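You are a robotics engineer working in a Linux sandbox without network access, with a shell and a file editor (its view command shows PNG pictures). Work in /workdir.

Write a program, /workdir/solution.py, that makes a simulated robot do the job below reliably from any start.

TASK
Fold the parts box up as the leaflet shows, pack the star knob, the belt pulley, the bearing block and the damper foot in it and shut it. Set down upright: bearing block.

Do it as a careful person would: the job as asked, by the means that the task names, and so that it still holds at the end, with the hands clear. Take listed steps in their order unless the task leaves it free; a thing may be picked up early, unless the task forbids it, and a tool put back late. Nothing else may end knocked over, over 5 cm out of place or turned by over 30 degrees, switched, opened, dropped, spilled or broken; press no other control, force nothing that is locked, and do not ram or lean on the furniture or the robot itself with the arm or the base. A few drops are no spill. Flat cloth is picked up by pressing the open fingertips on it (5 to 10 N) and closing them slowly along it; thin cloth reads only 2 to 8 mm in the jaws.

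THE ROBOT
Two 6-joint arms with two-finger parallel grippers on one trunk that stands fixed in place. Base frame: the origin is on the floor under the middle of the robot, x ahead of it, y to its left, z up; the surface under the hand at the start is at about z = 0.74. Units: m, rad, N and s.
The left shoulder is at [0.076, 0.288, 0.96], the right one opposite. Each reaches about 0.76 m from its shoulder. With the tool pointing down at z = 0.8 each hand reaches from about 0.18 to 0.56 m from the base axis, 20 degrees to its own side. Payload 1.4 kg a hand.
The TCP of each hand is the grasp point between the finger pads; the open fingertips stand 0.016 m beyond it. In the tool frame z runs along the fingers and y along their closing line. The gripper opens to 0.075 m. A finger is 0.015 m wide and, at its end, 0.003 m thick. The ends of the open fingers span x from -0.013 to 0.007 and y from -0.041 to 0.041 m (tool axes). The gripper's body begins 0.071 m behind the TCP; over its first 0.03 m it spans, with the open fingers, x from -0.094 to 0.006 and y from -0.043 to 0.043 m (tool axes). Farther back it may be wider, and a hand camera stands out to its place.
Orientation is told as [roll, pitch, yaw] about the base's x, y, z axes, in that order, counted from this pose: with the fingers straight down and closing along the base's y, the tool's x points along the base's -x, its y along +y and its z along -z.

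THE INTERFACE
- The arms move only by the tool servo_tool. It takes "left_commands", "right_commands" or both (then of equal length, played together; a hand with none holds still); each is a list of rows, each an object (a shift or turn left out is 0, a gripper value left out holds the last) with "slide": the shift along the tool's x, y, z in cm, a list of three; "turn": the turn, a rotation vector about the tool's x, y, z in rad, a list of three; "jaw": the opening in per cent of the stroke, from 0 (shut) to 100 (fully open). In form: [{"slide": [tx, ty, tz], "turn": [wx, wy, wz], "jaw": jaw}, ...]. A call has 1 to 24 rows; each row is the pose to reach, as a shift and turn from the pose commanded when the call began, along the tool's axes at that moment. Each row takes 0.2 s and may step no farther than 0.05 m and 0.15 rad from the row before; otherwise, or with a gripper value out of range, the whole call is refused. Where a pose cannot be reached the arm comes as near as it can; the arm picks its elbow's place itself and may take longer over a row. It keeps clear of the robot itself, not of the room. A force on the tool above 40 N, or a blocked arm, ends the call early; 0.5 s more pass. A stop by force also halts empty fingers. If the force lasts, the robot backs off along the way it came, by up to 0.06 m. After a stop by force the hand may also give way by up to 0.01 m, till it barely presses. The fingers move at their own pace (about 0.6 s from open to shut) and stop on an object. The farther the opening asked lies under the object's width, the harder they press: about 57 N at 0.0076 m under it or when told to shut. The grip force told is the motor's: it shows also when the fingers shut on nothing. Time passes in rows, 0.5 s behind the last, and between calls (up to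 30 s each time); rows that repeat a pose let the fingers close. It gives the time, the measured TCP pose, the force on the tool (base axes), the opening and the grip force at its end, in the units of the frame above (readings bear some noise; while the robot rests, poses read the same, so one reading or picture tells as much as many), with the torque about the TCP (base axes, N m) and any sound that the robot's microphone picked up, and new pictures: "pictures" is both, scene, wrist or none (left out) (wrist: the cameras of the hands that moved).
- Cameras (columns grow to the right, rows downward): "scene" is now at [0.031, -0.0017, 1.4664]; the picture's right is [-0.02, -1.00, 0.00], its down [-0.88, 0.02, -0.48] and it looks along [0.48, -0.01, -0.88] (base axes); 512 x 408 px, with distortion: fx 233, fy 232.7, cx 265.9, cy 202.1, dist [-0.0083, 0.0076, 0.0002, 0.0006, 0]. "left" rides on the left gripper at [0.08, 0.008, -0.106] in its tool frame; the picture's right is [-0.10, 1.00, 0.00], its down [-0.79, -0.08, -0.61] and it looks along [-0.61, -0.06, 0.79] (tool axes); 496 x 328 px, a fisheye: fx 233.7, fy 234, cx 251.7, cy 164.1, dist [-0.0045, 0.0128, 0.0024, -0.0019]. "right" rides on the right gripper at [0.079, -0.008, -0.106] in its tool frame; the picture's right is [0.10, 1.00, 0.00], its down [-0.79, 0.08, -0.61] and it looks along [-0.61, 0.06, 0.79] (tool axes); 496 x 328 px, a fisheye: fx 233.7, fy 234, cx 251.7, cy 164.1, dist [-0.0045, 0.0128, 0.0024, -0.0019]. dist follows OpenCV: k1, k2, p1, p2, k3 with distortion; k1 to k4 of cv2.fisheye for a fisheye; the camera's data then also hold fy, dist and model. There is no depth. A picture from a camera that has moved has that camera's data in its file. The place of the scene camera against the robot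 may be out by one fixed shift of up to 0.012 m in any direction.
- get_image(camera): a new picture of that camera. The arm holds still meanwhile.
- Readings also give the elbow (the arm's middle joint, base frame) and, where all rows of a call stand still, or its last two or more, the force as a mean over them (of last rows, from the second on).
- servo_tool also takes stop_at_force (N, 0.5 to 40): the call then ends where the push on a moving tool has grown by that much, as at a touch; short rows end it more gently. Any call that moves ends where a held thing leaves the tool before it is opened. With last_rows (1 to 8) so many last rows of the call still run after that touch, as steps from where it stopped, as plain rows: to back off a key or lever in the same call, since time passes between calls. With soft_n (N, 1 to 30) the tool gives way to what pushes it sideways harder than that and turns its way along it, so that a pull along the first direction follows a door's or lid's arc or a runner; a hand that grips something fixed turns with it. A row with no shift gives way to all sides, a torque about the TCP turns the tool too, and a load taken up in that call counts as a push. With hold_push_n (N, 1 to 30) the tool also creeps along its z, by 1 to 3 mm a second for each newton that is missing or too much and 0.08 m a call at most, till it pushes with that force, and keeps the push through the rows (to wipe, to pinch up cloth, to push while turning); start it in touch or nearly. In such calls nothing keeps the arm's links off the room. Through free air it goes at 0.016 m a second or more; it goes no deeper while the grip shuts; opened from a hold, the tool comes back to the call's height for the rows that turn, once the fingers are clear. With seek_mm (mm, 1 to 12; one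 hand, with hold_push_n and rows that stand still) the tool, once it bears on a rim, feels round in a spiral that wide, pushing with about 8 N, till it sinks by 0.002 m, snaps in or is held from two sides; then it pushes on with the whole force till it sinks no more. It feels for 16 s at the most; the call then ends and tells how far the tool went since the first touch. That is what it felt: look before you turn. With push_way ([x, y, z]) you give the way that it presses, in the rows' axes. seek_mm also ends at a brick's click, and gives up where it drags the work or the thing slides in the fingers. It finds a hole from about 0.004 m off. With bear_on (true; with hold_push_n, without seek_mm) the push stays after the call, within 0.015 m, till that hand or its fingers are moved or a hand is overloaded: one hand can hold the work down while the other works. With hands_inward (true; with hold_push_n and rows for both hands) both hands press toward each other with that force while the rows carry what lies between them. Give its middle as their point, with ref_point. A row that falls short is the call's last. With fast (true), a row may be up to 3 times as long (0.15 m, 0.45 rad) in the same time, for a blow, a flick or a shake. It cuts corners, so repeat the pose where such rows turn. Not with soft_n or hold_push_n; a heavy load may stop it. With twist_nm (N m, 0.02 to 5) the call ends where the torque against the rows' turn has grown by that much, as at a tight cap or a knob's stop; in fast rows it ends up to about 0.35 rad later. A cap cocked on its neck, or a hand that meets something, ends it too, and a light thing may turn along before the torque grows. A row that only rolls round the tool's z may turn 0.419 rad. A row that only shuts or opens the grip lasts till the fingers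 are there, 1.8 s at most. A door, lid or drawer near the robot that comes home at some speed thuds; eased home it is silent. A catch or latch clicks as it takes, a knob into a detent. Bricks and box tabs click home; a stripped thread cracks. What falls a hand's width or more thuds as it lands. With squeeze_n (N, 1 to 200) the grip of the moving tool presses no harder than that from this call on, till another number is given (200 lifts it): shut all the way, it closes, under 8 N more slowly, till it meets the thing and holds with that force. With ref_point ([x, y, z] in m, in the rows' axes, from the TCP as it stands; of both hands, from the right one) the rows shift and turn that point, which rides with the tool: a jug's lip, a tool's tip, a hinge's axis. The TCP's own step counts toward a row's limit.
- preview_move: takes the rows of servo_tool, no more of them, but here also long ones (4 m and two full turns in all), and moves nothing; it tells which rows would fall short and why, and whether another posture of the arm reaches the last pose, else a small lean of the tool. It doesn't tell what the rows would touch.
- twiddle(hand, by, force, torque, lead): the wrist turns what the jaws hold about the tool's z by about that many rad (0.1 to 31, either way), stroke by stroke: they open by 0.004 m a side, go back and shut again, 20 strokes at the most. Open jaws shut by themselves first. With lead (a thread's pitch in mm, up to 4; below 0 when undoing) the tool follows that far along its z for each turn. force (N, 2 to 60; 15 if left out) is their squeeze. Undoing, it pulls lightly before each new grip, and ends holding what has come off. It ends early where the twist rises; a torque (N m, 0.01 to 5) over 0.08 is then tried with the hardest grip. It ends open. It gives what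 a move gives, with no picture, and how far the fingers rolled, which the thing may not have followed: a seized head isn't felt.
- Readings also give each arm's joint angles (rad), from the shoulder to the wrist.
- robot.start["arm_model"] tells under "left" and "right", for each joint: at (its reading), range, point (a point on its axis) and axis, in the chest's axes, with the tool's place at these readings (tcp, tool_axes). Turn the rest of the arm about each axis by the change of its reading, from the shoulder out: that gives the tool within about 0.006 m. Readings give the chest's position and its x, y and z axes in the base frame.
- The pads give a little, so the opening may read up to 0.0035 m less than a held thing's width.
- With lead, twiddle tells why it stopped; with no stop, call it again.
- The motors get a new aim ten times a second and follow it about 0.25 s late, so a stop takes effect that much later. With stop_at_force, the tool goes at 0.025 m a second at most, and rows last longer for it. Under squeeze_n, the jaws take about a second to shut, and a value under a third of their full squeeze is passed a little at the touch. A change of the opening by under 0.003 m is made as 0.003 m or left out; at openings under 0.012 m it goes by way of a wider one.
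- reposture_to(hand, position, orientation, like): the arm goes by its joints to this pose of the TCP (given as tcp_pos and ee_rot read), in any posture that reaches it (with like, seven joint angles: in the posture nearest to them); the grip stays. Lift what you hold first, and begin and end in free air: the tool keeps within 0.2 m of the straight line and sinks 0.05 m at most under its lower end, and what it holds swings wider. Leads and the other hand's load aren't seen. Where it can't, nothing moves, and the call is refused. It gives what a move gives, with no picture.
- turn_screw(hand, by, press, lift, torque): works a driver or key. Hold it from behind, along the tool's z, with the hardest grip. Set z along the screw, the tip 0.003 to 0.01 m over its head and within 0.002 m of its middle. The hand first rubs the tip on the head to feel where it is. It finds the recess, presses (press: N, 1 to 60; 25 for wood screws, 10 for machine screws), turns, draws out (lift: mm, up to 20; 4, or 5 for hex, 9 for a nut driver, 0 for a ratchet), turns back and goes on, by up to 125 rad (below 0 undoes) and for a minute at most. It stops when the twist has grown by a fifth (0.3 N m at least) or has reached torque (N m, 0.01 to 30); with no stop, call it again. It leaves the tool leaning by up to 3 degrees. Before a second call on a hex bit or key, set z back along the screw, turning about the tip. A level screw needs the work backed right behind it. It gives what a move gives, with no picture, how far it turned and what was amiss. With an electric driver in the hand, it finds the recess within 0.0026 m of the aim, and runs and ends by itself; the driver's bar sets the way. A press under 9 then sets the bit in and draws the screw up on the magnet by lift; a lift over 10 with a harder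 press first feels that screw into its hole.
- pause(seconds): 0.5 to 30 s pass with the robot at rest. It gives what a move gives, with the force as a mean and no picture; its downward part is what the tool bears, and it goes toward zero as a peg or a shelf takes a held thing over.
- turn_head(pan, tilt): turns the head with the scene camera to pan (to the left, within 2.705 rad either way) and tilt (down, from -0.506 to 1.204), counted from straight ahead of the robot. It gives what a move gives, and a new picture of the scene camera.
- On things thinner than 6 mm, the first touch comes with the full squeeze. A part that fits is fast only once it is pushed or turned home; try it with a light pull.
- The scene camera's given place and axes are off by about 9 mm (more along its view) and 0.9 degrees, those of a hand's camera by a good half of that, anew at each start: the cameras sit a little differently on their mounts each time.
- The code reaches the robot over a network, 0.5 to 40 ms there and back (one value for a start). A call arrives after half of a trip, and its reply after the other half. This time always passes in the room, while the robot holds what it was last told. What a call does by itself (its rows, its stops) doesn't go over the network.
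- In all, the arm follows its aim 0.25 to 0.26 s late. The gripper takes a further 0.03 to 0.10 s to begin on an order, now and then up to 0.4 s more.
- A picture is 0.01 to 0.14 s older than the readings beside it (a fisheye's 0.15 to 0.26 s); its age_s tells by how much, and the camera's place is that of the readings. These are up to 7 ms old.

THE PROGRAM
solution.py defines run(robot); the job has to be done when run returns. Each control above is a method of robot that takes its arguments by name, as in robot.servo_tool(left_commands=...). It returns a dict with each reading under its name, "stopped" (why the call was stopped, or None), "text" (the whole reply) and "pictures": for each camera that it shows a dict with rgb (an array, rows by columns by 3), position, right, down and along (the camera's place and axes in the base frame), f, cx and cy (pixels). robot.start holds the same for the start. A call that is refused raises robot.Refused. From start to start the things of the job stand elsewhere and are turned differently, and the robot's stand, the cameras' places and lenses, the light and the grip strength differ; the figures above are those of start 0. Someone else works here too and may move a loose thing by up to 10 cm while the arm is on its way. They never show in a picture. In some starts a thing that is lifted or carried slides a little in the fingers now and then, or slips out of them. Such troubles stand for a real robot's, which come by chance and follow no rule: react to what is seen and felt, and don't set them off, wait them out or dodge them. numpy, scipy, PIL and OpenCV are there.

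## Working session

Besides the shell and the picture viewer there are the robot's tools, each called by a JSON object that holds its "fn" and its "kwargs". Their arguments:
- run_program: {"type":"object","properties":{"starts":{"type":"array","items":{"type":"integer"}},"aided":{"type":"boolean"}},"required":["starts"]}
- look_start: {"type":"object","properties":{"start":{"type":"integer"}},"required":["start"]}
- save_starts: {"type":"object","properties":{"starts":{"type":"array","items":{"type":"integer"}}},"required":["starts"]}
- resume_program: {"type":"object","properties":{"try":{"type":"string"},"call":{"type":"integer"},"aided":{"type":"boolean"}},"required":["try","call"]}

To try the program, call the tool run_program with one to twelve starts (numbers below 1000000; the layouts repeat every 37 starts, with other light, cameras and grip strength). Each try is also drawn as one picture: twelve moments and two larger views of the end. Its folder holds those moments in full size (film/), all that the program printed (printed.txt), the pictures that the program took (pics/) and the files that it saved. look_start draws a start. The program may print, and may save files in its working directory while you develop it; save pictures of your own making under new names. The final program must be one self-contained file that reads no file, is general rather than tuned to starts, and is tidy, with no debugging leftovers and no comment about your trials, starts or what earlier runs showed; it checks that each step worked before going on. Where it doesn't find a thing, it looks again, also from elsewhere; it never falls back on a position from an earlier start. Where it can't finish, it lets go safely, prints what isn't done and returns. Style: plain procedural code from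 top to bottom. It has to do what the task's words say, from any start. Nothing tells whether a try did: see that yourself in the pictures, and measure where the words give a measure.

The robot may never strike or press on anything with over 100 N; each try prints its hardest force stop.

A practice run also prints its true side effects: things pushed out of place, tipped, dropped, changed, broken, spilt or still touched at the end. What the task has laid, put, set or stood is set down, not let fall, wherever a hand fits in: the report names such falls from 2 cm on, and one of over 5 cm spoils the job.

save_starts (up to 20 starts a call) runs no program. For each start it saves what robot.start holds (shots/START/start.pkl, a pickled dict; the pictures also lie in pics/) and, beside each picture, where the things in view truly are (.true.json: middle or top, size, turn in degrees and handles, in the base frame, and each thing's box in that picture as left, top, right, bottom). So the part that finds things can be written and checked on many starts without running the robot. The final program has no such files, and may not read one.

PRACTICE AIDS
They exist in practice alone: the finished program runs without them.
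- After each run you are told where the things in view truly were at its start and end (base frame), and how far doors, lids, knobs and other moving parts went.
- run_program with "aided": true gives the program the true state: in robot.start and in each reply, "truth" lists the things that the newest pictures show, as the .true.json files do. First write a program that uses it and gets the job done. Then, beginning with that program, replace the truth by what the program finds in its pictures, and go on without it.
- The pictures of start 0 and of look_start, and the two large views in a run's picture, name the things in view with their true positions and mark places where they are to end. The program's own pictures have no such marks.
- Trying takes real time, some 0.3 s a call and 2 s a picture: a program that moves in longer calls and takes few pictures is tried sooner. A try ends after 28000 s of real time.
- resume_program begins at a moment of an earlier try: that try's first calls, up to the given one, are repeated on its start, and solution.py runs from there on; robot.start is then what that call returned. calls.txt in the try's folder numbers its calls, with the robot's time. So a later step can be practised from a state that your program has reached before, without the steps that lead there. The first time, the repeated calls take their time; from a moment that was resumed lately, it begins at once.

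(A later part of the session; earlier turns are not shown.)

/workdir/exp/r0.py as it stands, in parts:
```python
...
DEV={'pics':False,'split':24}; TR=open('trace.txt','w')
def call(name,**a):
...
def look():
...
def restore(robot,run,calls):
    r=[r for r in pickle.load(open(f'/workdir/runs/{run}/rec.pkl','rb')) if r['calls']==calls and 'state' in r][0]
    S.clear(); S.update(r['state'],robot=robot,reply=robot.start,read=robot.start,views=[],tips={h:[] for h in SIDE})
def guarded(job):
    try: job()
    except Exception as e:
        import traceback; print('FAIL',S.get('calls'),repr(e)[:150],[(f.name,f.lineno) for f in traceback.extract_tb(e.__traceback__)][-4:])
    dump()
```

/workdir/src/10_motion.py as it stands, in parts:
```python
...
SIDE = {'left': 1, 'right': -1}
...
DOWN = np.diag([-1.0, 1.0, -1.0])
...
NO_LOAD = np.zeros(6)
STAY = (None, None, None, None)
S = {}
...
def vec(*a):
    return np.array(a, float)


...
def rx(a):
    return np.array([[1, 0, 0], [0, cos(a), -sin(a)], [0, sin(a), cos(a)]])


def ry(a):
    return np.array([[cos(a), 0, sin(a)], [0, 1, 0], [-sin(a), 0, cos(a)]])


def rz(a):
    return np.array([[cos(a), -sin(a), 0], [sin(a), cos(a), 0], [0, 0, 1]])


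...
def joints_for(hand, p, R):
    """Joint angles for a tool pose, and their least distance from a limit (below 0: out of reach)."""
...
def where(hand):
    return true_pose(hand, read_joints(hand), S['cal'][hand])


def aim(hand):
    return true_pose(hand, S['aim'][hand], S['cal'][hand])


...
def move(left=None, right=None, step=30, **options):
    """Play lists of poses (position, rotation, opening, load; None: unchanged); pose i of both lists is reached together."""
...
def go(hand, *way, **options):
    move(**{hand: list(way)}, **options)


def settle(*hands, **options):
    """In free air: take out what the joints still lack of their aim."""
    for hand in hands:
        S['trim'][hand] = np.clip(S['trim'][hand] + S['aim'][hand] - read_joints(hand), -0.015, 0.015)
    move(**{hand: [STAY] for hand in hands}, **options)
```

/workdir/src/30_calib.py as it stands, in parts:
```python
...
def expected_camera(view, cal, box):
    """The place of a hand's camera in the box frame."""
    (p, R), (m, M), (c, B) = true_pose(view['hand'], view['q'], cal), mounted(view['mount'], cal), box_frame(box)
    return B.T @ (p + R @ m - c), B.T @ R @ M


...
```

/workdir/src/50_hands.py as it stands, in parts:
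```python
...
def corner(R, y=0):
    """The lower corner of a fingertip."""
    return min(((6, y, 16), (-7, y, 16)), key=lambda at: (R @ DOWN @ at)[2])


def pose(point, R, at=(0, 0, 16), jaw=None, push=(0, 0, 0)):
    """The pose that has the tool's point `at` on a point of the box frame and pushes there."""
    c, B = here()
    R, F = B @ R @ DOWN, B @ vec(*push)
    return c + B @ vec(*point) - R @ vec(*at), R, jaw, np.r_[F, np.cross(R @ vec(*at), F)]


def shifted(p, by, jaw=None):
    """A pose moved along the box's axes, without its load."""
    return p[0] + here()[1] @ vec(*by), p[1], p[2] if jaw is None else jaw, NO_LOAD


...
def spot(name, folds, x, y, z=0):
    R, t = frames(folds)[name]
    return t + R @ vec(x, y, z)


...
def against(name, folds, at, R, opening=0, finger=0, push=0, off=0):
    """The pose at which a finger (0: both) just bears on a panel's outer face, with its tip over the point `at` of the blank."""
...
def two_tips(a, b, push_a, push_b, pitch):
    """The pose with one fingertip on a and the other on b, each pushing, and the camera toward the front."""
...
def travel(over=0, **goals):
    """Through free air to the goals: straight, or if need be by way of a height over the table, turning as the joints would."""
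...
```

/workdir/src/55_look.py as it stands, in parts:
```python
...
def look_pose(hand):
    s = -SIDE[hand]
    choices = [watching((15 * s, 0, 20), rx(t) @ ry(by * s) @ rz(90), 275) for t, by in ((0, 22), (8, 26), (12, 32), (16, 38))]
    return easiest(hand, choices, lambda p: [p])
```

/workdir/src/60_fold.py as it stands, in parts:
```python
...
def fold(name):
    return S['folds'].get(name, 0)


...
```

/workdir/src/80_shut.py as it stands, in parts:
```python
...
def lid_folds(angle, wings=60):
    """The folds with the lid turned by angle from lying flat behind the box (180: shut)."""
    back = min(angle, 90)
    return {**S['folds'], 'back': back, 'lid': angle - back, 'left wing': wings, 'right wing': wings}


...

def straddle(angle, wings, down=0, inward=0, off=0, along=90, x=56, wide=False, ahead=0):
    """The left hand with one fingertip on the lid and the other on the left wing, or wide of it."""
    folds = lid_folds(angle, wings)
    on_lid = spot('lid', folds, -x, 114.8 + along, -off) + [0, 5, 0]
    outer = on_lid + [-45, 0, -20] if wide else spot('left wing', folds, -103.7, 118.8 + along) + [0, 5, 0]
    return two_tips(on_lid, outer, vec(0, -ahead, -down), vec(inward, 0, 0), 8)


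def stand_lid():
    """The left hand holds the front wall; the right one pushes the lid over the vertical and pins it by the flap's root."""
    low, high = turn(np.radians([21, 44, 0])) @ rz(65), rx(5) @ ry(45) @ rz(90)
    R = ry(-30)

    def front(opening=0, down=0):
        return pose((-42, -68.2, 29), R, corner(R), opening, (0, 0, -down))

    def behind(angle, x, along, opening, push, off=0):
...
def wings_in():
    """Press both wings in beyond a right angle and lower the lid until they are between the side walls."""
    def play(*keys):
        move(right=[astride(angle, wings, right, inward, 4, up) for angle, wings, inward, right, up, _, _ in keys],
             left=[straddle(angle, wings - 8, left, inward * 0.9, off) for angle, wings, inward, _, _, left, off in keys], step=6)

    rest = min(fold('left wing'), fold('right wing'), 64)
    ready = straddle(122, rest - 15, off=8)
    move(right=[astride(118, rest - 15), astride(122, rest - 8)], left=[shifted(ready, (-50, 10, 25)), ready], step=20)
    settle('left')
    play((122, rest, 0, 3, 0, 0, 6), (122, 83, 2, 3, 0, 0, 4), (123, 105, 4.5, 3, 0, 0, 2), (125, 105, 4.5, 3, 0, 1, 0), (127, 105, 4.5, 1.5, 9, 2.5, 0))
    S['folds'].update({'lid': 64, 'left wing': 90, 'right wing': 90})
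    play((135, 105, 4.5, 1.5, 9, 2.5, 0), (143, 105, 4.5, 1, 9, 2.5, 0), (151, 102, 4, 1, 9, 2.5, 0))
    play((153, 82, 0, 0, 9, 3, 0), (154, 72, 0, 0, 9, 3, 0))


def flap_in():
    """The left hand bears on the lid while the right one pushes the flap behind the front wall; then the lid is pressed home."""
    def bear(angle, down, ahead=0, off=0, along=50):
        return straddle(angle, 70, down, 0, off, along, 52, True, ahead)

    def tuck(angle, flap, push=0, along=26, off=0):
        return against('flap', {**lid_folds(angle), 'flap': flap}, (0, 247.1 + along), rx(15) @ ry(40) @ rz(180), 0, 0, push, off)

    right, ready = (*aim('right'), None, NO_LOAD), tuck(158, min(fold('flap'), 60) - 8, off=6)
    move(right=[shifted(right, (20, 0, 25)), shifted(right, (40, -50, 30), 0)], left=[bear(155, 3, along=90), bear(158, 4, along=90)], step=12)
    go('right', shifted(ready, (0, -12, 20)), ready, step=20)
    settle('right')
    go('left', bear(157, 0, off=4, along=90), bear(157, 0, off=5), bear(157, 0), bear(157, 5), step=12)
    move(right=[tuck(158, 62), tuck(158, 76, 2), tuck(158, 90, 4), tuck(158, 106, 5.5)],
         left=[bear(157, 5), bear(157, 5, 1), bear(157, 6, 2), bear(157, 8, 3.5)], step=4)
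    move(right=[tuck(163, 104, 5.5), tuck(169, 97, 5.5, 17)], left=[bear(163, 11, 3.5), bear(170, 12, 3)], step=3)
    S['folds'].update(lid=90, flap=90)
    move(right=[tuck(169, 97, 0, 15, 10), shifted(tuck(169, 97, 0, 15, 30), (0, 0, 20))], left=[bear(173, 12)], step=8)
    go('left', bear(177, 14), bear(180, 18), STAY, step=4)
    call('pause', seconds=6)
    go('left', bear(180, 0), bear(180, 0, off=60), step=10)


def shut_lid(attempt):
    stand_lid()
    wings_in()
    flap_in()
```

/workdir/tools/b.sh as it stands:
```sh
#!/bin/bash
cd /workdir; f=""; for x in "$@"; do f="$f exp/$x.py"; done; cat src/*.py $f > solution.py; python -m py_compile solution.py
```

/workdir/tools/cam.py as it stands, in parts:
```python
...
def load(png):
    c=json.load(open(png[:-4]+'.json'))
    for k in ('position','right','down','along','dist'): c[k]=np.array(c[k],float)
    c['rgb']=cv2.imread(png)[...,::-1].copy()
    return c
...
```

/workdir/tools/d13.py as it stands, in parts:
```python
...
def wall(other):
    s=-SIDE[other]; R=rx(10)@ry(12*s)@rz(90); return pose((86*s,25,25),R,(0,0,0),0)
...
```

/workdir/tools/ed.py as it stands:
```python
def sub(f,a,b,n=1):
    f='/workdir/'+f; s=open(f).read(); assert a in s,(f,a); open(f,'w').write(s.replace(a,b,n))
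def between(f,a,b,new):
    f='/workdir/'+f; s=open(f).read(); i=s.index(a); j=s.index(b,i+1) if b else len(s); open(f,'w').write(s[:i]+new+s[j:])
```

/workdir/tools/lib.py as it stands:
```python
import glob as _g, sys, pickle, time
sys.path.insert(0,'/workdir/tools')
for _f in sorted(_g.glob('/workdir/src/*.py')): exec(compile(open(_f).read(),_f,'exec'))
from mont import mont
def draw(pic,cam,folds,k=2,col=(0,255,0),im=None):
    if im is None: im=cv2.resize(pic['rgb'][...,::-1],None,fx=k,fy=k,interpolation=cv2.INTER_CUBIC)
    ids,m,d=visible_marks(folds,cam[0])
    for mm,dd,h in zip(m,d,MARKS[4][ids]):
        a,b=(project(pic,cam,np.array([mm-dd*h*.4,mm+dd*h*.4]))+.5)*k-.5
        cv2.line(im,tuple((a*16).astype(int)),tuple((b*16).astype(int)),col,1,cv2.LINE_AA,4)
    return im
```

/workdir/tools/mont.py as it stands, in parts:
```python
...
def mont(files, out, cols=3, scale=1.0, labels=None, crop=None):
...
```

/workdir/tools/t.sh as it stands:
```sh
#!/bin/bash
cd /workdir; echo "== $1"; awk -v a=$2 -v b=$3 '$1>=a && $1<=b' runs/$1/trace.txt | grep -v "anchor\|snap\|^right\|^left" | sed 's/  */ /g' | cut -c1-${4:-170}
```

```bash
cd /workdir; cat > /tmp/e.py <<'EOF'
exec(open('/workdir/tools/ed.py').read())
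between('src/80_shut.py','def straddle(','def stand_lid','''def straddle(angle, wings, down=0, inward=0, off=0):
    """The left hand with one fingertip on the lid and the other on the left wing."""
    folds = lid_folds(angle, wings)
    on_lid, on_wing = spot('lid', folds, -56, 204.8, -off), spot('left wing', folds, -103.7, 208.8)
    return two_tips(on_lid + [0, 5, 0], on_wing + [0, 5, 0], vec(0, 0, -down), vec(inward, 0, 0), 8)


def on_lid(angle, along, down=0, ahead=0, off=0):
    """The left hand's shut fingertips bearing on the lid."""
    R = rx(8) @ ry(-26) @ rz(90)
    return pose(spot('lid', lid_folds(angle), -36, 114.8 + along, -off), R, corner(R), 0, (0, -ahead, -down))


''')
sub('src/80_shut.py',"""    play((153, 82, 0, 0, 9, 3, 0), (154, 72, 0, 0, 9, 3, 0))
""","""    play((153, 82, 0, 0, 9, 3, 0), (154, 72, 0, 0, 9, 3, 0), (155, 70, 0, 1, 1, 1, 0))
    go('left', shifted(straddle(155, 60), (0, 0, 28)), on_lid(156, 38, off=22), on_lid(156, 38, off=2), on_lid(156, 38, 4), step=12)
    right = (*aim('right'), None, NO_LOAD)
    go('right', shifted(right, (20, 0, 25)), shifted(right, (40, -50, 30), 0), step=15)
    S['folds']['lid'] = 67
""")
between('src/80_shut.py','def flap_in(','def shut_lid','''def flap_in():
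    """The left hand bears on the lid near its hinge while the right one pushes the flap behind the front wall."""
    def tuck(angle, flap, push=0, along=26, off=0):
        return against('flap', {**lid_folds(angle), 'flap': flap}, (-15, 247.1 + along), rx(20) @ ry(40) @ rz(180), 0, 0, push, off)

    ready = tuck(157, min(fold('flap'), 60) - 8, off=6)
    go('right', shifted(ready, (0, -12, 20)), ready, step=20)
    settle('right')
    move(right=[tuck(157, 62), tuck(157, 76, 2), tuck(157, 90, 3.5), tuck(157, 114, 5), STAY],
         left=[on_lid(156, 38, 5), on_lid(156, 38, 5, 1), on_lid(156, 38, 6, 2), on_lid(156, 38, 8, 3)], step=4)
    move(right=[tuck(163, 112, 5, 24), tuck(169, 104, 5, 16)], left=[on_lid(163, 38, 11, 3), on_lid(170, 38, 13, 3)], step=3)
    S['folds'].update(lid=80, flap=90)
    go('right', tuck(169, 97, 0, 15, 10), shifted(tuck(169, 97, 0, 15, 30), (20, 0, 25)), step=8)


def press_lid():
    go('left', on_lid(168, 38, off=6), on_lid(165, 100, off=8), on_lid(168, 100, 2), on_lid(173, 100, 5), STAY, step=8)
    blocked = (where('left')[0] - aim('left')[0])[2] > 5
    if not blocked:
        go('left', on_lid(177, 100, 8), on_lid(180, 100, 12), STAY, step=4)
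        call('pause', seconds=6)
    go('left', on_lid(170, 100), on_lid(170, 100, off=45), step=10)
    S['folds']['lid'] = 75 if blocked else 90


''')
sub('src/80_shut.py',"    flap_in()\n","    flap_in()\n    press_lid()\n")
sub('exp/r0.py','def guarded(','''def resume(robot,*points):
    q=np.r_[[joints_for(h,vec(*robot.start[h+'_tcp_pos'])*1000,Rot.from_euler('xyz',robot.start[h+'_ee_rot']).as_matrix()@DOWN)[0] for h in SIDE]]
    def off(pt):
        r=[r for r in pickle.load(open(f'/workdir/runs/{pt[0]}/rec.pkl','rb')) if r['calls']==pt[1] and 'state' in r][0]
        return abs(np.array([r['state']['aim'][h] for h in SIDE])-q).sum()
    restore(robot,*min(points,key=off))
def guarded(''')
EOF
python /tmp/e.py; cat > exp/s2.py <<'EOF'
def run(robot):
    resume(robot,('082_start22',354),('082_start10',350)); DEV['split']=8
    guarded(lambda:(shut_lid(0),look()))
EOF
tools/b.sh r0 s2; python tools/dry.py shut -p
```

```text
shut 62s r:right wing@52 all -150:-15 108:-15 | r:flap@92 all -150:-15 108:-15 | l:flap@58 all -150:-14 108:-14 | arms@0 all -150:-5 108:0 | l:lid@72 all -150:-1 108:-1 | rtray@46 -45:-4 0:-10 39:-10 60:-10 108:-10 105:-10 | rreach@52 39:7 108:4 | rreach@53 105:6
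```

```bash
cd /workdir; cat > /tmp/e.py <<'EOF'
exec(open('/workdir/tools/ed.py').read())
sub('src/80_shut.py',"shifted(tuck(169, 97, 0, 15, 30), (20, 0, 25)), step=8)","shifted(tuck(169, 97, 0, 15, 25), (10, 0, 10)), step=8)\n    travel(right=look_pose('right'))")
EOF
python /tmp/e.py; tools/b.sh r0 s2; python tools/dry.py shut -p
```

```text
shut 63s r:right wing@52 all -150:-15 108:-15 | r:flap@92 all -150:-15 108:-15 | l:flap@58 all -150:-14 108:-14 | l:lid@72 all -150:-1 108:-1 | arms@92 all -150:9 108:9 | rtray@46 -45:-4 0:-10 39:-10 60:-10 108:-10 105:-10 | rreach@52 39:7 108:4 | rreach@53 105:6
```

{"fn": "resume_program", "kwargs": {"try": "082_start22", "call": 354, "aided": true}}

```text
start 22: the program ran to its end; ended at 923 s after 42 calls; force stops 0; side effects: none; picture: runs/091_start22/film.png
truly, at the start (base frame, m): parts box middle [0.263, 0.244, 0.741], turned -93.0 degrees; star knob middle [0.23, 0.017, 0.756], turned -92.0 degrees; parts box inside top [0.265, 0.244, 0.743], turned -93.0 degrees; belt pulley middle [0.228, -0.055, 0.755], turned -92.0 degrees; bearing block middle [0.328, 0.014, 0.758], turned -2.0 degrees; damper foot middle [0.326, -0.058, 0.756], turned -92.0 degrees; order tray middle [0.279, -0.021, 0.747], turned -92.0 degrees; parts box back wall middle [0.356, 0.238, 0.741], turned to -0.0 degrees (shut 90.0, open 0.0); parts box left side middle [0.27, 0.352, 0.741], turned to 0.0 degrees (shut 90.0, open 0.0); parts box left back ear middle [0.362, 0.346, 0.741], turned to 0.0 degrees (shut 90.0, open 0.0); parts box front wall middle [0.17, 0.249, 0.741], turned to -0.0 degrees (shut 90.0, open 0.0); parts box right side middle [0.257, 0.136, 0.741], turned to 0.0 degrees (shut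 90.0, open 0.0); parts box right back ear middle [0.349, 0.13, 0.741], turned to 0.0 degrees (shut 90.0, open 0.0); parts box left front ear middle [0.174, 0.357, 0.741], turned to -0.0 degrees (shut 90.0, open 0.0); parts box lid middle [0.444, 0.233, 0.741], turned to -0.0 degrees (shut 90.0, open 0.0); parts box left lid wing middle [0.453, 0.331, 0.741], turned to 0.0 degrees (shut 90.0, open 0.0)
truly, at the end (base frame, m): parts box inside top [0.393, 0.166, 0.743], turned -88.0 degrees; parts box right lid wing middle [0.399, 0.083, 0.765], turned to 87.5 degrees (shut 90.0, open 0.0); parts box wall top middle [0.323, 0.164, 0.785], turned to 77.9 degrees (shut 90.0, open 0.0); parts box left lid wing middle [0.394, 0.248, 0.765], turned to 87.5 degrees (shut 90.0, open 0.0); parts box right side middle [0.394, 0.079, 0.763], turned to 90.0 degrees (shut 90.0, open 0.0); parts box left side middle [0.389, 0.252, 0.763], turned to 90.0 degrees (shut 90.0, open 0.0); parts box lid middle [0.398, 0.166, 0.781], turned to 95.6 degrees (shut 90.0, open 0.0); parts box inner wall middle [0.327, 0.164, 0.765], turned to 101.0 degrees (shut 90.0, open 0.0); parts box lid flap middle [0.331, 0.164, 0.761], turned to 84.0 degrees (shut 90.0, open 0.0); parts box front wall middle [0.32, 0.164, 0.763], turned to 89.5 degrees (shut 90.0, open 0.0); order tray middle [0.279, -0.02, 0.747], turned -92.0 degrees; box leaflet middle [0.611, 0.548, 0.873], turned -98.0 degrees; shirt basket middle [0.33, -0.29, 0.77], turned -90.0 degrees; blue t-shirt middle [0.338, -0.299, 0.777], its own corners (two of the hem, then the upper outer ends) [[0.314, -0.328, 0.745], [0.325, -0.269, 0.745], [0.308, -0.21, 0.745], [0.384, -0.345, 0.745]], the middle of its top edge [0.352,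 -0.272, 0.804], 19% lying open; folded blue t-shirt middle [0.305, 0.645, 0.771], turned -89.0 degrees; folded blue t-shirt middle [0.315, 0.649, 0.75], turned -91.0 degrees
truly, parts that move: parts box back wall turns from 90 (shut) to 0 (open) degrees: -0 at the start, -0 to 90.6 on the way, 87.2 at the end; parts box left side turns from 90 (shut) to 0 (open) degrees: 0 at the start, 0 to 90.1 on the way, 90 at the end; parts box left back ear turns from 90 (shut) to 0 (open) degrees: 0 at the start, 0 to 90 on the way, 89.4 at the end; parts box front wall turns from 90 (shut) to 0 (open) degrees: -0 at the start, -0 to 90.1 on the way, 89.5 at the end; parts box right side turns from 90 (shut) to 0 (open) degrees: 0 at the start, 0 to 90.1 on the way, 90 at the end; parts box right back ear turns from 90 (shut) to 0 (open) degrees: 0 at the start, 0 to 90 on the way, 89.4 at the end; parts box left front ear turns from 90 (shut) to 0 (open) degrees: -0 at the start, -0 to -0 on the way, -0 at the end; parts box lid turns from 90 (shut) to 0 (open) degrees: -0 at the start, -0 to 95.6 on the way, 95.6 at the end
396:RBE89 LID96 FL84 LW88 RW88;
```

{"fn": "resume_program", "kwargs": {"try": "082_start10", "call": 350, "aided": true}}

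```text
start 10: the program ran to its end; ended at 919 s after 42 calls; force stops 0; side effects: none; picture: runs/092_start10/film.png
truly, at the start (base frame, m): parts box middle [0.412, 0.248, 0.741], turned 26.0 degrees; star knob middle [0.496, -0.042, 0.756], turned 98.0 degrees; parts box inside top [0.412, 0.249, 0.743], turned 26.0 degrees; belt pulley middle [0.485, 0.029, 0.755], turned 98.0 degrees; bearing block middle [0.399, -0.056, 0.758], turned -172.0 degrees; damper foot middle [0.388, 0.015, 0.756], turned 98.0 degrees; order tray middle [0.441, -0.014, 0.747], turned 98.0 degrees; blue t-shirt middle [0.388, -0.249, 0.777], its own corners (two of the hem, then the upper outer ends) [[0.364, -0.278, 0.745], [0.375, -0.219, 0.745], [0.358, -0.16, 0.745], [0.434, -0.295, 0.745]], the middle of its top edge [0.402, -0.222, 0.804], 19% lying open; shirt basket middle [0.38, -0.24, 0.77], turned -90.0 degrees; parts box left side middle [0.315, 0.2, 0.741], turned to 0.0 degrees (shut 90.0, open 0.0); parts box left front ear middle [0.358, 0.115, 0.741], turned to -0.0 degrees (shut 90.0, open 0.0); parts box left back ear middle [0.275, 0.283, 0.741], turned to 0.0 degrees (shut 90.0, open 0.0); parts box front wall middle [0.454, 0.164, 0.741], turned to -0.0 degrees (shut 90.0, open 0.0); parts box wall top middle [0.465, 0.142, 0.741], turned to -0.0 degrees (shut 90.0, open 0.0); parts box back wall middle [0.371, 0.332, 0.741], turned to -0.0 degrees (shut 90.0, open 0.0); parts box inner wall middle [0.476, 0.12, 0.741], turned to 0.0 degrees (shut 90.0, open 0.0)
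truly, at the end (base frame, m): parts box inside top [0.384, 0.175, 0.743], turned -87.0 degrees; parts box right lid wing middle [0.39, 0.093, 0.766], turned to 87.5 degrees (shut 90.0, open 0.0); parts box left lid wing middle [0.381, 0.258, 0.766], turned to 87.5 degrees (shut 90.0, open 0.0); parts box right side middle [0.387, 0.089, 0.763], turned to 90.1 degrees (shut 90.0, open 0.0); parts box wall top middle [0.314, 0.172, 0.785], turned to 80.1 degrees (shut 90.0, open 0.0); parts box lid middle [0.387, 0.176, 0.782], turned to 91.9 degrees (shut 90.0, open 0.0); parts box left side middle [0.378, 0.262, 0.763], turned to 90.3 degrees (shut 90.0, open 0.0); parts box inner wall middle [0.318, 0.172, 0.765], turned to 98.8 degrees (shut 90.0, open 0.0); parts box lid flap middle [0.321, 0.172, 0.763], turned to 88.4 degrees (shut 90.0, open 0.0); parts box front wall middle [0.311, 0.172, 0.763], turned to 89.4 degrees (shut 90.0, open 0.0); parts box back wall middle [0.454, 0.179, 0.763], turned to 90.2 degrees (shut 90.0, open 0.0); order tray middle [0.445, -0.019, 0.747], turned 101.0 degrees; shirt basket middle [0.38, -0.24, 0.77], turned -90.0 degrees; blue t-shirt middle [0.388, -0.249, 0.777], its own corners (two of the hem, then the upper outer ends) [[0.364, -0.278, 0.745], [0.375, -0.219, 0.745], [0.358, -0.16, 0.745], [0.434, -0.295, 0.745]], the middle of its top edge [0.402, -0.222, 0.804], 19% lying open
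truly, parts that move: parts box left side turns from 90 (shut) to 0 (open) degrees: 0 at the start, 0 to 145.8 on the way, 90.3 at the end; parts box left front ear turns from 90 (shut) to 0 (open) degrees: -0 at the start, -27.1 to 143.4 on the way, 89.6 at the end; parts box left back ear turns from 90 (shut) to 0 (open) degrees: 0 at the start, -27 to 144.5 on the way, 89.6 at the end; parts box front wall turns from 90 (shut) to 0 (open) degrees: -0 at the start, -6.9 to 92.4 on the way, 89.4 at the end; parts box wall top turns from 90 (shut) to 0 (open) degrees: -0 at the start, -0 to 83.2 on the way, 80.1 at the end; parts box back wall turns from 90 (shut) to 0 (open) degrees: -0 at the start, -0.9 to 90.6 on the way, 90.2 at the end; parts box inner wall turns from 90 (shut) to 0 (open) degrees: 0 at the start, 0 to 120.1 on the way, 98.8 at the end; parts box lid flap turns from 90 (shut) to 0 (open) degrees: 0 at the start, 0 to 112.5 on the way, 88.4 at the end
392:LID92 FL88 LW88 RW88;
```

```bash
cd /workdir; tools/t.sh 091_start22 373 396 | cut -c1-200; tools/t.sh 092_start10 366 392 | cut -c1-200
```

```text
== 091_start22
373 wings_in:10 L[-68,13,112] e-1,1,-0 F-2,-2,2 g33 R[64,-8,135] e1,2,-7 F2,1,0 g58 BW88 LID41 FL59 LW97 RW98 box d1,3,1 
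374 wings_in:12 L[-69,-7,84] e0,-1,-1 F-3,-1,5 g33 R[64,-34,101] e2,2,-4 F4,0,-0 g58 LID58 box d0,3,1 
375 wings_in:12 L[-69,-9,80] e0,0,-1 F-1,0,3 g34 R[64,-36,96] e2,3,-4 F5,-2,1 g58 LID61 box d0,3,1 
376 wings_in:13 L[-75,-10,76] e2,2,2 F-1,3,2 g42 R[70,-39,85] e1,2,-2 F1,-1,0 g60 LID64 LW88 RW88 box d0,3,1 
377 wings_in:14 L[-47,35,89] e1,-1,0 F0,-4,0 g12 BW91 box d0,3,1 
378 wings_in:14 L[-36,43,62] e1,-1,1 F0,-3,4 g0 LID67 box d0,3,1 
379 wings_in:16 R[110,-89,115] e-1,4,0 F1,-1,-1 g12 box d0,3,1 
380 flap_in:6 R[19,-90,114] e-2,2,1 F2,-2,0 g0 box d0,3,1 
381 flap_in:6 R[-15,-79,94] e-1,2,-0 F3,-2,0 g0 box d0,3,1 
382 settle<flap_in:7 R[-15,-79,94] e-1,1,-2 F-4,2,-1 g0 box d0,3,1 
383 flap_in:8 L[-36,43,62] e0,-3,-3 F0,-1,3 g0 R[-15,-62,73] e0,1,2 F3,-4,2 g0 LID72 FL81 box d0,3,1 
384 flap_in:8 L[-36,43,62] e0,-1,-4 F-1,2,4 g0 R[-15,-55,70] e0,0,1 F3,-5,1 g0 BW88 LID76 FL93 box d0,3,1 
385 flap_in:10 L[-36,40,54] e0,-1,-5 F0,3,7 g0 R[-15,-63,54] e1,5,2 F3,-4,2 g0 LID89 FL90 box d0,3,1 
386 flap_in:12 R[-5,-90,67] e0,0,-0 F-2,1,-1 g0 box d0,3,1 
387 travel<flap_in:13 R[23,-63,97] e0,0,-1 F4,-3,-1 g74 box d0,3,1 
388 travel<flap_in:13 R[60,-29,138] e1,0,-0 F3,-4,-1 g74 box d0,3,1 
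389 travel<flap_in:13 R[65,-25,143] e0,0,-0 F3,-3,0 g74 box d0,3,1 
390 press_lid:1 L[-36,-2,76] e1,0,1 F-1,2,-1 g0 box d0,2,1 
391 press_lid:1 L[-36,-22,59] e-2,-2,-4 F0,2,-0 g0 box d0,2,1 
392 press_lid:4 L[-36,-22,47] e-4,-1,-5 F1,0,3 g0 LID95 FL84 box d0,2,1 
393 press_lid:5 box d0,2,1 
394 press_lid:6 L[-36,-13,109] e0,0,1 F1,2,-2 g0 box d0,2,1 
395 travel<look:1 L[-65,-24,143] e0,-2,1 F0,-1,0 g75 R[65,-25,143] e0,1,-0 F0,-1,-0 g74 box d0,2,1 
== 092_start10
366 wings_in:8 L[-133,14,133] e1,1,-2 F1,-3,-1 g39 R[74,9,143] e1,-2,-3 F3,-3,2 g60 LBE90 LID27 box d-2,1,1 
367 wings_in:8 L[-77,26,121] e1,1,-2 F-1,3,1 g49 R[73,1,138] e1,-2,-3 F-1,3,1 g63 BW91 LID32 FL67 LW64 box d-3,2,2 
368 settle<wings_in:9 L[-77,26,121] e0,1,-0 F1,1,-1 g49 box d-3,2,2 
369 wings_in:10 L[-68,13,112] e-3,2,1 F-2,1,2 g33 R[64,-8,135] e-1,-1,-6 F3,0,-0 g58 LID37 FL63 LW92 RW103 box d1,4,3 
370 wings_in:12 L[-69,-7,84] e1,1,1 F-1,-2,3 g33 R[64,-34,101] e1,-1,-4 F4,-2,-0 g58 LID56 LW94 box d3,3,3 
371 wings_in:12 L[-69,-9,80] e1,2,2 F-3,2,4 g33 R[64,-36,96] e0,0,-2 F3,1,0 g58 LID58 box d2,3,2 
372 wings_in:13 L[-75,-10,76] e-1,2,2 F0,2,0 g44 R[70,-39,85] e0,-1,-0 F2,-3,2 g60 LID61 LW88 RW88 box d-3,-1,3 
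373 wings_in:14 L[-47,35,89] e-2,2,1 F0,-1,0 g13 box d-3,-1,3 
374 wings_in:14 L[-36,43,62] e-1,1,0 F-1,1,5 g0 box d-3,-1,3 
375 wings_in:16 R[110,-89,115] e-2,0,2 F-2,3,-0 g18 box d-3,-1,3 
376 flap_in:6 R[19,-90,114] e0,0,-1 F3,-2,-1 g0 box d-3,-1,3 
377 flap_in:6 R[-15,-79,94] e-2,1,1 F1,-1,1 g0 box d-2,-1,3 
378 settle<flap_in:7 R[-15,-79,94] e0,0,-3 F-3,1,-1 g0 box d-2,-1,3 
379 flap_in:8 L[-36,43,62] e-1,-1,-2 F1,4,4 g0 R[-15,-62,73] e0,2,-0 F0,-2,0 g0 LID66 FL98 box d-2,-1,3 
380 flap_in:8 L[-36,43,62] e-1,-2,-2 F0,0,5 g0 R[-15,-55,70] e0,3,2 F4,-4,0 g0 FL112 box d-2,-1,3 
381 flap_in:10 L[-36,40,54] e-1,-2,-2 F-3,0,11 g0 R[-15,-63,54] e3,3,-2 F0,-2,0 g0 LID79 FL102 box d-2,-1,3 
382 flap_in:12 R[-5,-90,67] e1,1,-1 F-4,2,-2 g0 FL96 box d-2,-1,3 
383 travel<flap_in:13 R[23,-63,97] e1,-1,-2 F4,-3,-0 g75 LID81 box d-2,-1,3 
384 travel<flap_in:13 R[60,-29,138] e1,0,-2 F3,-4,-1 g75 box d-2,-1,3 
385 travel<flap_in:13 R[65,-25,143] e0,0,-1 F4,-4,-1 g75 box d-2,-1,3 
386 press_lid:1 L[-36,-2,76] e0,-1,3 F0,3,-2 g0 box d-2,-1,3 
387 press_lid:1 L[-36,-22,59] e-1,0,-1 F-1,0,4 g0 LID83 FL94 box d-2,-1,3 
388 press_lid:4 L[-36,-22,47] e-3,0,-5 F1,-2,4 g0 LID92 FL89 box d-2,-1,3 
389 press_lid:5 box d-2,-1,3 
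390 press_lid:6 L[-36,-13,109] e-1,1,3 F1,0,-2 g0 box d-2,-1,3 
391 travel<look:1 L[-65,-24,143] e0,1,1 F1,0,-0 g75 R[65,-25,143] e-1,1,-1 F1,-2,0 g75 box d-2,-1,3 
```

```bash
cd /workdir; cat > /tmp/e.py <<'EOF'
exec(open('/workdir/tools/ed.py').read())
between('src/80_shut.py',"    move(right=[tuck(157, 62)","    S['folds'].update(lid=80",'''    move(right=[tuck(157, 62), tuck(157, 76, 2), tuck(158, 90, 3.5, 27), tuck(159, 114, 5, 28), STAY],
         left=[on_lid(156, 34, 3), on_lid(156, 34, 3, 1), on_lid(156, 34, 4, 2), on_lid(156, 34, 5.5, 3)], step=4)
    move(right=[tuck(163, 112, 5, 25), tuck(169, 104, 5, 16)], left=[on_lid(163, 34, 13, 3), on_lid(170, 34, 17, 3)], step=3)
''')
sub('src/80_shut.py',"on_lid(156, 38, off=22), on_lid(156, 38, off=2), on_lid(156, 38, 4)","on_lid(156, 34, off=22), on_lid(156, 34, off=2), on_lid(156, 34, 3)")
sub('src/80_shut.py',"on_lid(168, 38, off=6)","on_lid(168, 34, off=6)")
sub('src/80_shut.py',"on_lid(177, 100, 8), on_lid(180, 100, 12)","on_lid(177, 100, 6), on_lid(180, 100, 7)")
EOF
python /tmp/e.py
cat tools/lib.py tools/mont.py; python - <<'EOF'
import pickle,glob,collections
c=collections.Counter()
for f in sorted(glob.glob('/workdir/runs/*/rec.pkl')):
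    if int(f.split('/')[3][:3])<73: continue
    R=pickle.load(open(f,'rb')); t=[r['tag'] for r in R if 'views' in r]
    print(f.split('/')[3],len(t),end='; '); c.update(t)
print(c)
EOF
```

```text
import glob as _g, sys, pickle, time
sys.path.insert(0,'/workdir/tools')
for _f in sorted(_g.glob('/workdir/src/*.py')): exec(compile(open(_f).read(),_f,'exec'))
from mont import mont
def draw(pic,cam,folds,k=2,col=(0,255,0),im=None):
    if im is None: im=cv2.resize(pic['rgb'][...,::-1],None,fx=k,fy=k,interpolation=cv2.INTER_CUBIC)
    ids,m,d=visible_marks(folds,cam[0])
    for mm,dd,h in zip(m,d,MARKS[4][ids]):
        a,b=(project(pic,cam,np.array([mm-dd*h*.4,mm+dd*h*.4]))+.5)*k-.5
        cv2.line(im,tuple((a*16).astype(int)),tuple((b*16).astype(int)),col,1,cv2.LINE_AA,4)
    return im
import sys, cv2, numpy as np
def mont(files, out, cols=3, scale=1.0, labels=None, crop=None):
    ims=[]
    for i,f in enumerate(files):
        im=cv2.imread(f) if isinstance(f,str) else f
        if crop: im=im[crop[1]:crop[3],crop[0]:crop[2]]
        im=cv2.resize(im,None,fx=scale,fy=scale,interpolation=cv2.INTER_CUBIC if scale>1 else cv2.INTER_AREA)
        lab=labels[i] if labels else (f[-28:] if isinstance(f,str) else '')
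        cv2.putText(im,str(lab),(3,12),cv2.FONT_HERSHEY_SIMPLEX,0.4,(0,255,255),1)
        ims.append(im)
    h=max(i.shape[0] for i in ims); w=max(i.shape[1] for i in ims)
    rows=(len(ims)+cols-1)//cols
    M=np.zeros((rows*h,cols*w,3),np.uint8)
    for k,im in enumerate(ims):
        M[(k//cols)*h:(k//cols)*h+im.shape[0],(k%cols)*w:(k%cols)*w+im.shape[1]]=im
    cv2.imwrite(out,M)
if __name__=='__main__':
    mont(sys.argv[4:],sys.argv[1],int(sys.argv[2]),float(sys.argv[3]))
073_start10 10; 073_start2 0; 073_start26 6; 074_start1 0; 075_start10 11; 075_start12 11; 075_start2 16; 075_start26 14; 076_start2 1; 077_start2 6; 078_start2 0; 079_start2 8; 080_start12 14; 080_start2 12; 080_start22 12; 080_start26 12; 081_start10 16; 081_start12 13; 081_start2 11; 081_start22 20; 081_start26 16; 081_start32 15; 082_start10 16; 082_start16 13; 082_start2 12; 082_start22 16; 082_start26 13; 082_start32 12; 083_start26 1; 084_start26 2; 085_start26 2; 086_start22 0; 087_start22 1; 088_start22 0; 089_start22 1; 090_start22 1; 091_start22 1; 092_start10 1; Counter({'front wall': 54, 'left front ear': 34, 'right side': 33, 'right front ear': 29, 'left side': 27, None: 25, "right side's crease": 23, 'front crease': 21, "left side's crease": 17, 'tabs': 15, 'left back ear': 13, 'shut': 9, 'right back ear': 7, 'lid': 7, 'pack': 2})
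```

```bash
cd /workdir; cat src/57_blank.py; sed -n '/^def snap/,/^def /p' src/40_survey.py; grep -n "^def " src/40_survey.py
```

```text
# ---------------------------------------------------------------- the flat blank
# Views for calibration, told for the right hand: point looked at, tilt to the front, tilt outward, turn, distance.
VIEWS = (((0, 20), 0, 22, 90, 245), ((20, 70), 25, 10, 90, 225), ((50, -40), 15, 28, 45, 215), ((20, 0), 0, 42, 90, 235),
         ((20, -50), 0, 28, 170, 215), ((30, 130), 22, 40, 70, 235), ((60, -20), -10, 5, 90, 205), ((0, 40), 12, -8, 125, 215))


def survey():
    """With the arms out of the way, find the blank, the table's edge and the things around in the head camera's picture."""
    park(*SIDE)
    best = None
    for pan, tilt in ((0.2, 1.05), (0.4, 1.15), (0.05, 0.95)):
        layers = table_map(call('turn_head', pan=pan, tilt=tilt)['pictures']['scene'])
        place, lead = find_blank(*layers)
        if best is None or lead > best[0]:
            best = lead, place, layers, (pan, tilt)
        if lead > 1.25:
            break
    _, place, layers, S['gaze'] = best
    S['places'].append(place.copy())
    S['edge'] = find_table_edge(layers[2])
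    note_things(layers[3], np.zeros(2))
    return place, layers[3]


def toward_shoulder(hand, point, by):
    """A turn in the base frame that tilts the hand toward its own shoulder."""
    return turn(np.cross(UP, unit((SHOULDER[hand] - point) * [1, 1, 0])) * np.radians(by))


def view_pose(hand, number):
    (x, y), tilt, out, yaw, distance = VIEWS[number]
    s, (c, B) = -SIDE[hand], here()
    R = rz(-90) @ sided(s, rx(tilt) @ ry(out) @ rz(yaw))
    return easiest(hand, [watching((s * x, y, 0), B.T @ toward_shoulder(hand, c, by) @ R, distance) for by in (0, 8, 16, 24, -8, -16)], lambda p: [p])


def snap(*hands):
    """Pictures of the hands' cameras, taken at rest."""
    move(**{hand: [STAY, STAY] for hand in hands}, pictures='wrist')
    return [view_of(hand, prepare(S['reply']['pictures'][hand])) for hand in hands]


def sight_blank(hand, number):
    """Take one view of the flat blank and add it to the calibration. Tells whether the blank was recognised."""
    p = view_pose(hand, number)
    if room(hand, [p]) < 0.16 or p[0][2] < TABLE + 55:
        return False
    try:
        travel(100, **{hand: p})
    except Halted:
        let_go()
        return False
    view, = snap(hand)
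    note_fingertips(view)
    cam = expected_camera(view, S['cal'][hand], S['places'][-1])
    sure = sum(v['hand'] == hand for v in S['views']) >= 3 and S['views'][-1]['place'] == len(S['places']) - 1
    fit = view['fit'] = fit_view(view['pic'], cam, {}, 6, (5, 1)) if sure else {'count': 0, 'share': 0}
    if fit['count'] < 25 or fit['share'] < 0.65:
        fit = view['fit'] = fit_view(view['pic'], shift_search(view['pic'], cam, {}, 60), {}, 10, (20, 4))
        if fit['count'] < 25 or fit['share'] < 0.55:
            return False
        if sure and norm(fit['cam'][0] - cam[0]) > 20:
            S['places'].append(S['places'][-1].copy())
    keep_view(view)
    calibrate()
    return True


def study_blank(hand, wanted):
    """Have one hand look at the blank until it has the wanted number of good views."""
    park(OTHER[hand])
    good = 0
    for number in range(len(VIEWS)):
        good += sight_blank(hand, number)
        if good == wanted or number - good > 2:
            break
    return good


def locate_blank():
    """Find the blank and learn both arms' errors roughly."""
    for _ in range(3):
        S['views'].clear()
        place, wood = survey()
        if study_blank('left', 3) >= 2 and study_blank('right', 3) >= 2:
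            shift = np.clip(S['places'][-1] - place, -30, 30)
            note_things(wood, shift)
            S['edge'], S['gaze shift'] = S['edge'] + shift[0], vec(*shift[:2], 0)
            return
    raise Trouble('the blank was not found')


def pressing_turn(hand, point):
    """A turn of the hand for pressing on a point of the table, and the room that it leaves the arm."""
    def poses(R):
        return [(point + UP * z - R[:, 2] * 16, R) for z in (0, 60)]

    turns = [toward_shoulder(hand, point, by) @ rx(-SIDE[hand] * out) @ DOWN for by, out in ((0, 24), (0, 33), (12, 24), (10, 33), (24, 16), (36, 8))]
    R = easiest(hand, turns, poses)
    return R, room(hand, poses(R))


def pressing(hand, points):
    """Poses for shut fingertips that come down on the first point, draw what lies there along the others, and rise."""
    def press(i, up, F):
        R = blend(first, last, i / end)
        at = R @ corner(R @ DOWN)
        return points[i] + up * UP - at, R, 0, np.r_[F, np.cross(at, F)]

    first, last, end, down = pressing_turn(hand, points[0])[0], pressing_turn(hand, points[-1])[0], len(points) - 1, -9 * UP
    pushes = [5.5 * (b - a) / max(norm(b - a), 5) + down for a, b in zip(points, points[1:])]
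    points = [*points[:-1], points[-1] + (pushes[-1] - down) * 0.6]
    return [press(0, 12, 0 * UP), press(0, 0, 0 * UP), press(0, 0, down), press(0, 0, pushes[0]), *[press(i + 1, 0, F) for i, F in enumerate(pushes)],
            press(end, 0, down), press(end, 0, 0 * UP), press(end, 60, 0 * UP)]


def drag_blank(path):
    """Press on two small panels of the blank (on large ones the fingers slip) and draw it along the places of a path, as far as they reach."""
    spots = [vec(x * s, y, 3) for x, y in ((108, -96), (108, 93), (98, 192), (118, 0)) for s in (1, -1)]
    tracks = [np.array([c + B @ at for c, B in map(box_frame, path)]) for at in spots]
    rooms = {hand: np.array([[pressing_turn(hand, p)[1] * (p[0] > S['edge'] + 20) for p in track] for track in tracks]) for hand in SIDE}

    def reach(pair):
        apart, least = tracks[pair[0]] - tracks[pair[1]], np.minimum(rooms['left'][pair[0]], rooms['right'][pair[1]])
        ample, tight = [int(np.cumprod((least > need) & (apart[:, 1] > 110) & (norm(apart) > 180)).sum()) for need in (0.17, 0.08)]
        return (ample if ample > 1 else min(tight, 3)), ample > 1, apart[:, 1].mean()

    pair = max([(a, b) for a in range(8) for b in range(8)], key=lambda pair: (reach(pair)[0] * (1 if max(pair) < 6 else 0.5), reach(pair)))
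    count = reach(pair)[0]
    if count < 2:
        raise Trouble('the blank cannot be reached with both hands')
    ways = {hand: pressing(hand, tracks[i][:count]) for hand, i in zip(('left', 'right'), pair)}
    travel(70, **{hand: way[0] for hand, way in ways.items()})
    move(**ways, step=12)
    S['places'].append(path[count - 1])


def flat_place():
    """The work place for the flat blank, shifted a little where something stands in the way."""
    shifts = [vec(x, y, yaw) for x in (0, 10) for y in (0, 10) for yaw in (0, -3, -6)]
    clear = [on_map(S['clear'], (c + np.insert(outline_points(30), 2, 0, 1) @ B.T)[None]).min() for c, B in map(box_frame, work_place('flat') + shifts)]
    return work_place('flat') + shifts[np.argmax(np.minimum(clear, 10) - np.abs(shifts) @ [0.2, 0.2, 1])]


def place_blank():
    """Draw the blank to where both hands can work on it, and calibrate the arms there."""
    for _ in range(7):
        goal = flat_place()
        if norm(S['places'][-1][:2] - goal[:2]) < 10 and abs(wrap(S['places'][-1][2] - goal[2])) < 4:
            break
        try:
            drag_blank(plan_path(S['places'][-1], goal))
        except Halted:
            let_go()
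            locate_blank()
        if not study_blank('left', 2):
            locate_blank()
    rough = len(S['views'])
    if study_blank('right', 8) < 5 or study_blank('left', 8) < 5:
        raise Trouble('the arms could not be calibrated on the blank')
    del S['views'][:rough]
    calibrate()
9:def outline_points(step):
15:def colours(rgb):
21:def disc(size):
25:def table_map(pic):
36:def find_table_edge(light):
44:def find_blank(red, yellow, light, wood):
74:def distance_from(mask):
79:def note_things(wood, shift):
96:def plan_path(start, goal):
```

```bash
cd /workdir; python - <<'EOF'
exec(open('/workdir/tools/lib.py').read())
R=[r for r in pickle.load(open('runs/082_start22/rec.pkl','rb')) if 'views' in r]+[r for r in pickle.load(open('runs/091_start22/rec.pkl','rb')) if 'views' in r]
print([(r['tag'],r['calls']) for r in R])
ims=[];lab=[]
for i in (2,4,6,7,8,12,13,16):
    r=R[i]; st=r['state']
    for v in r['views'][:1] if i in(2,7,6,4) else r['views']:
        cam=expected_camera(v,st['cal'][v['hand']],st['places'][-1])
        ims.append(draw(v['pic'],cam,st['folds'],1)); lab.append(f"{r['tag']} {v['hand']}")
mont(ims,'v/a.png',3,1.0,lab)
EOF
```

```text
[(None, 100), ("right side's crease", 111), ("left side's crease", 122), ('left side', 131), ('right side', 140), ('right front ear', 149), ('right front ear', 158), ('left front ear', 167), ('front crease', 180), ('front wall', 202), ('left back ear', 217), ('right back ear', 232), ('lid', 277), ('pack', 344), ('shut', 354), ('shut', 381), ('shut', 396)]
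```

View /workdir/v/a.png

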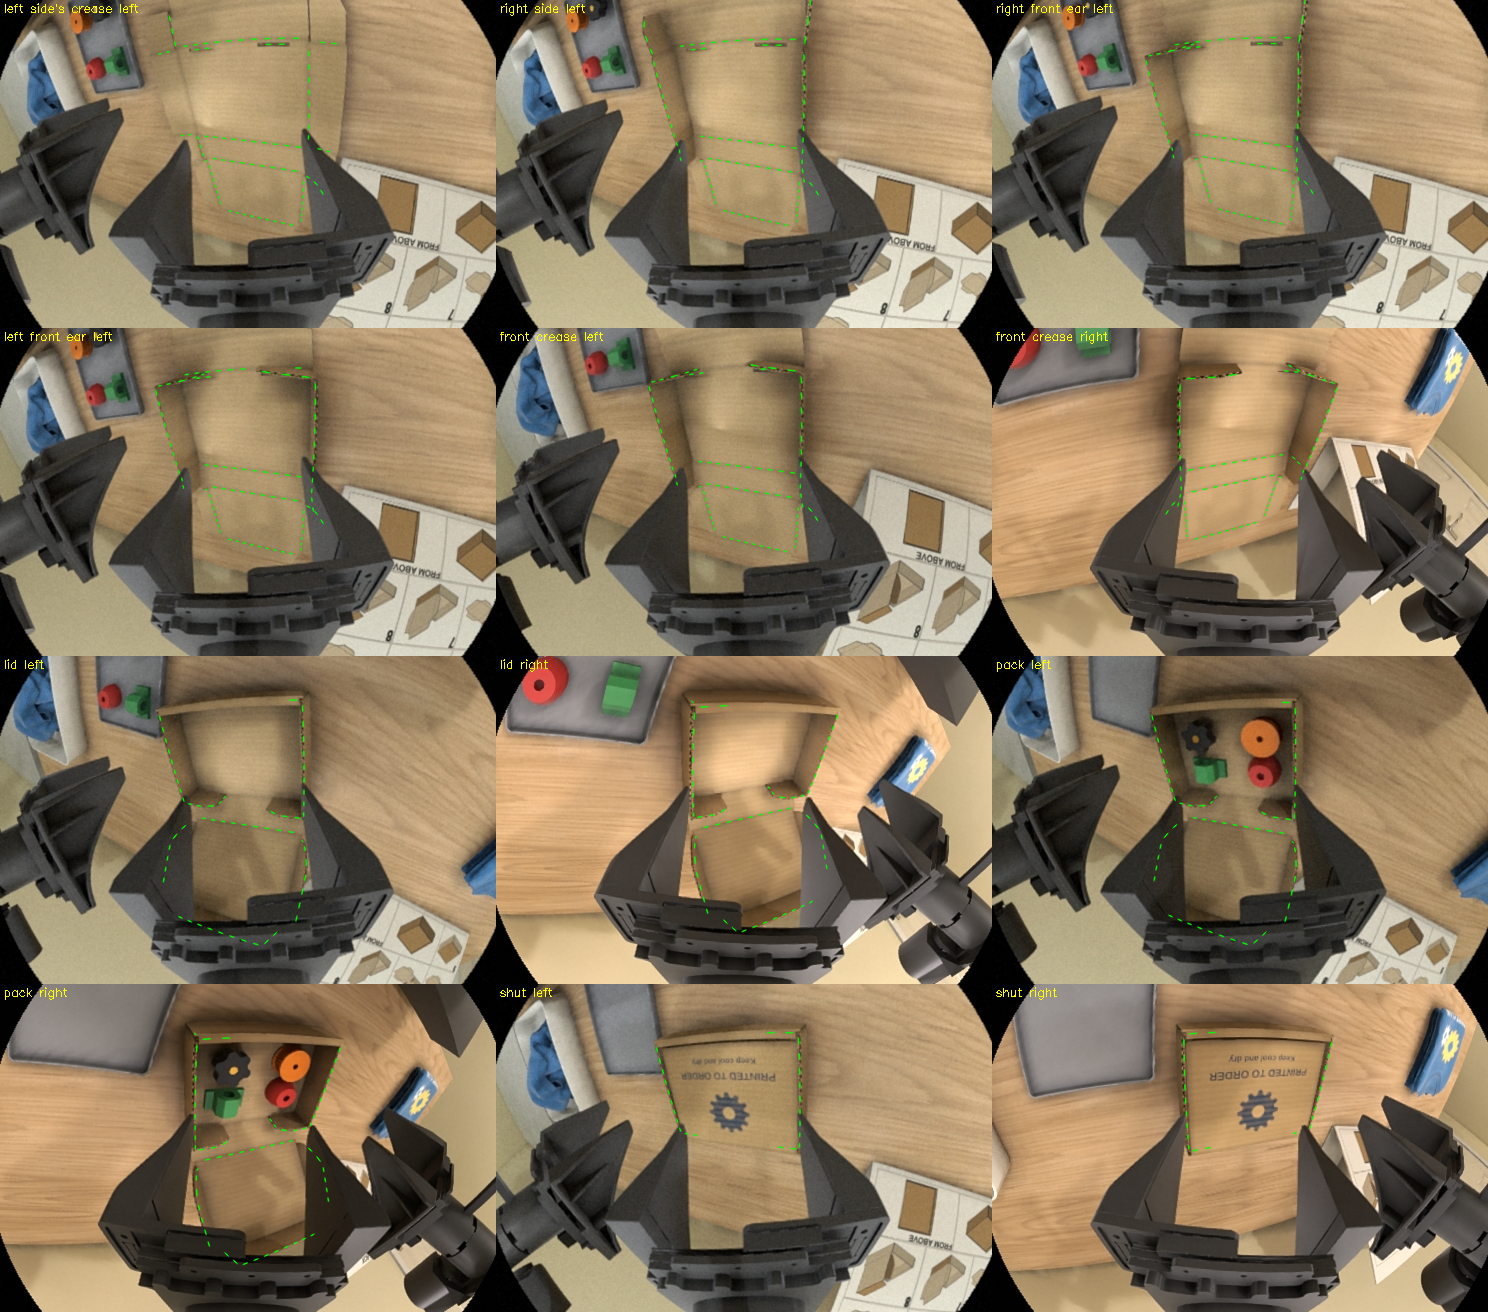

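```bash
cd /workdir; python - <<'EOF'
exec(open('/workdir/tools/lib.py').read())
def recs(n): return [r for r in pickle.load(open(f'runs/{n}/rec.pkl','rb')) if 'views' in r]
R=recs('082_start10'); Q=recs('082_start26'); P=recs('082_start2')
print([(r['tag'],r['calls']) for r in R])
ims=[];lab=[]
for r,k in ((R[1],0),(R[4],1),(R[7],0),(R[8],1),(R[11],1),(Q[9],0)):
    v=r['views'][k]; ims.append(v['pic']['rgb'][:250,90:400,::-1].copy()); lab.append(f"{r['tag']} {v['hand']} "+' '.join(f'{a:.0f}' for n,a in r['state']['folds'].items() if n in('front','rim','inner')))
mont(ims,'v/a.png',3,1.8,lab)
EOF
```

```text
[(None, 102), ("right side's crease", 113), ("left side's crease", 124), ('left side', 133), ('right side', 142), ('right front ear', 151), ('left front ear', 160), ('left front ear', 169), ('front crease', 182), ('front wall', 201), ('left back ear', 216), ('right back ear', 231), ('lid', 276), ('pack', 340), ('shut', 350), ('shut', 377)]
```

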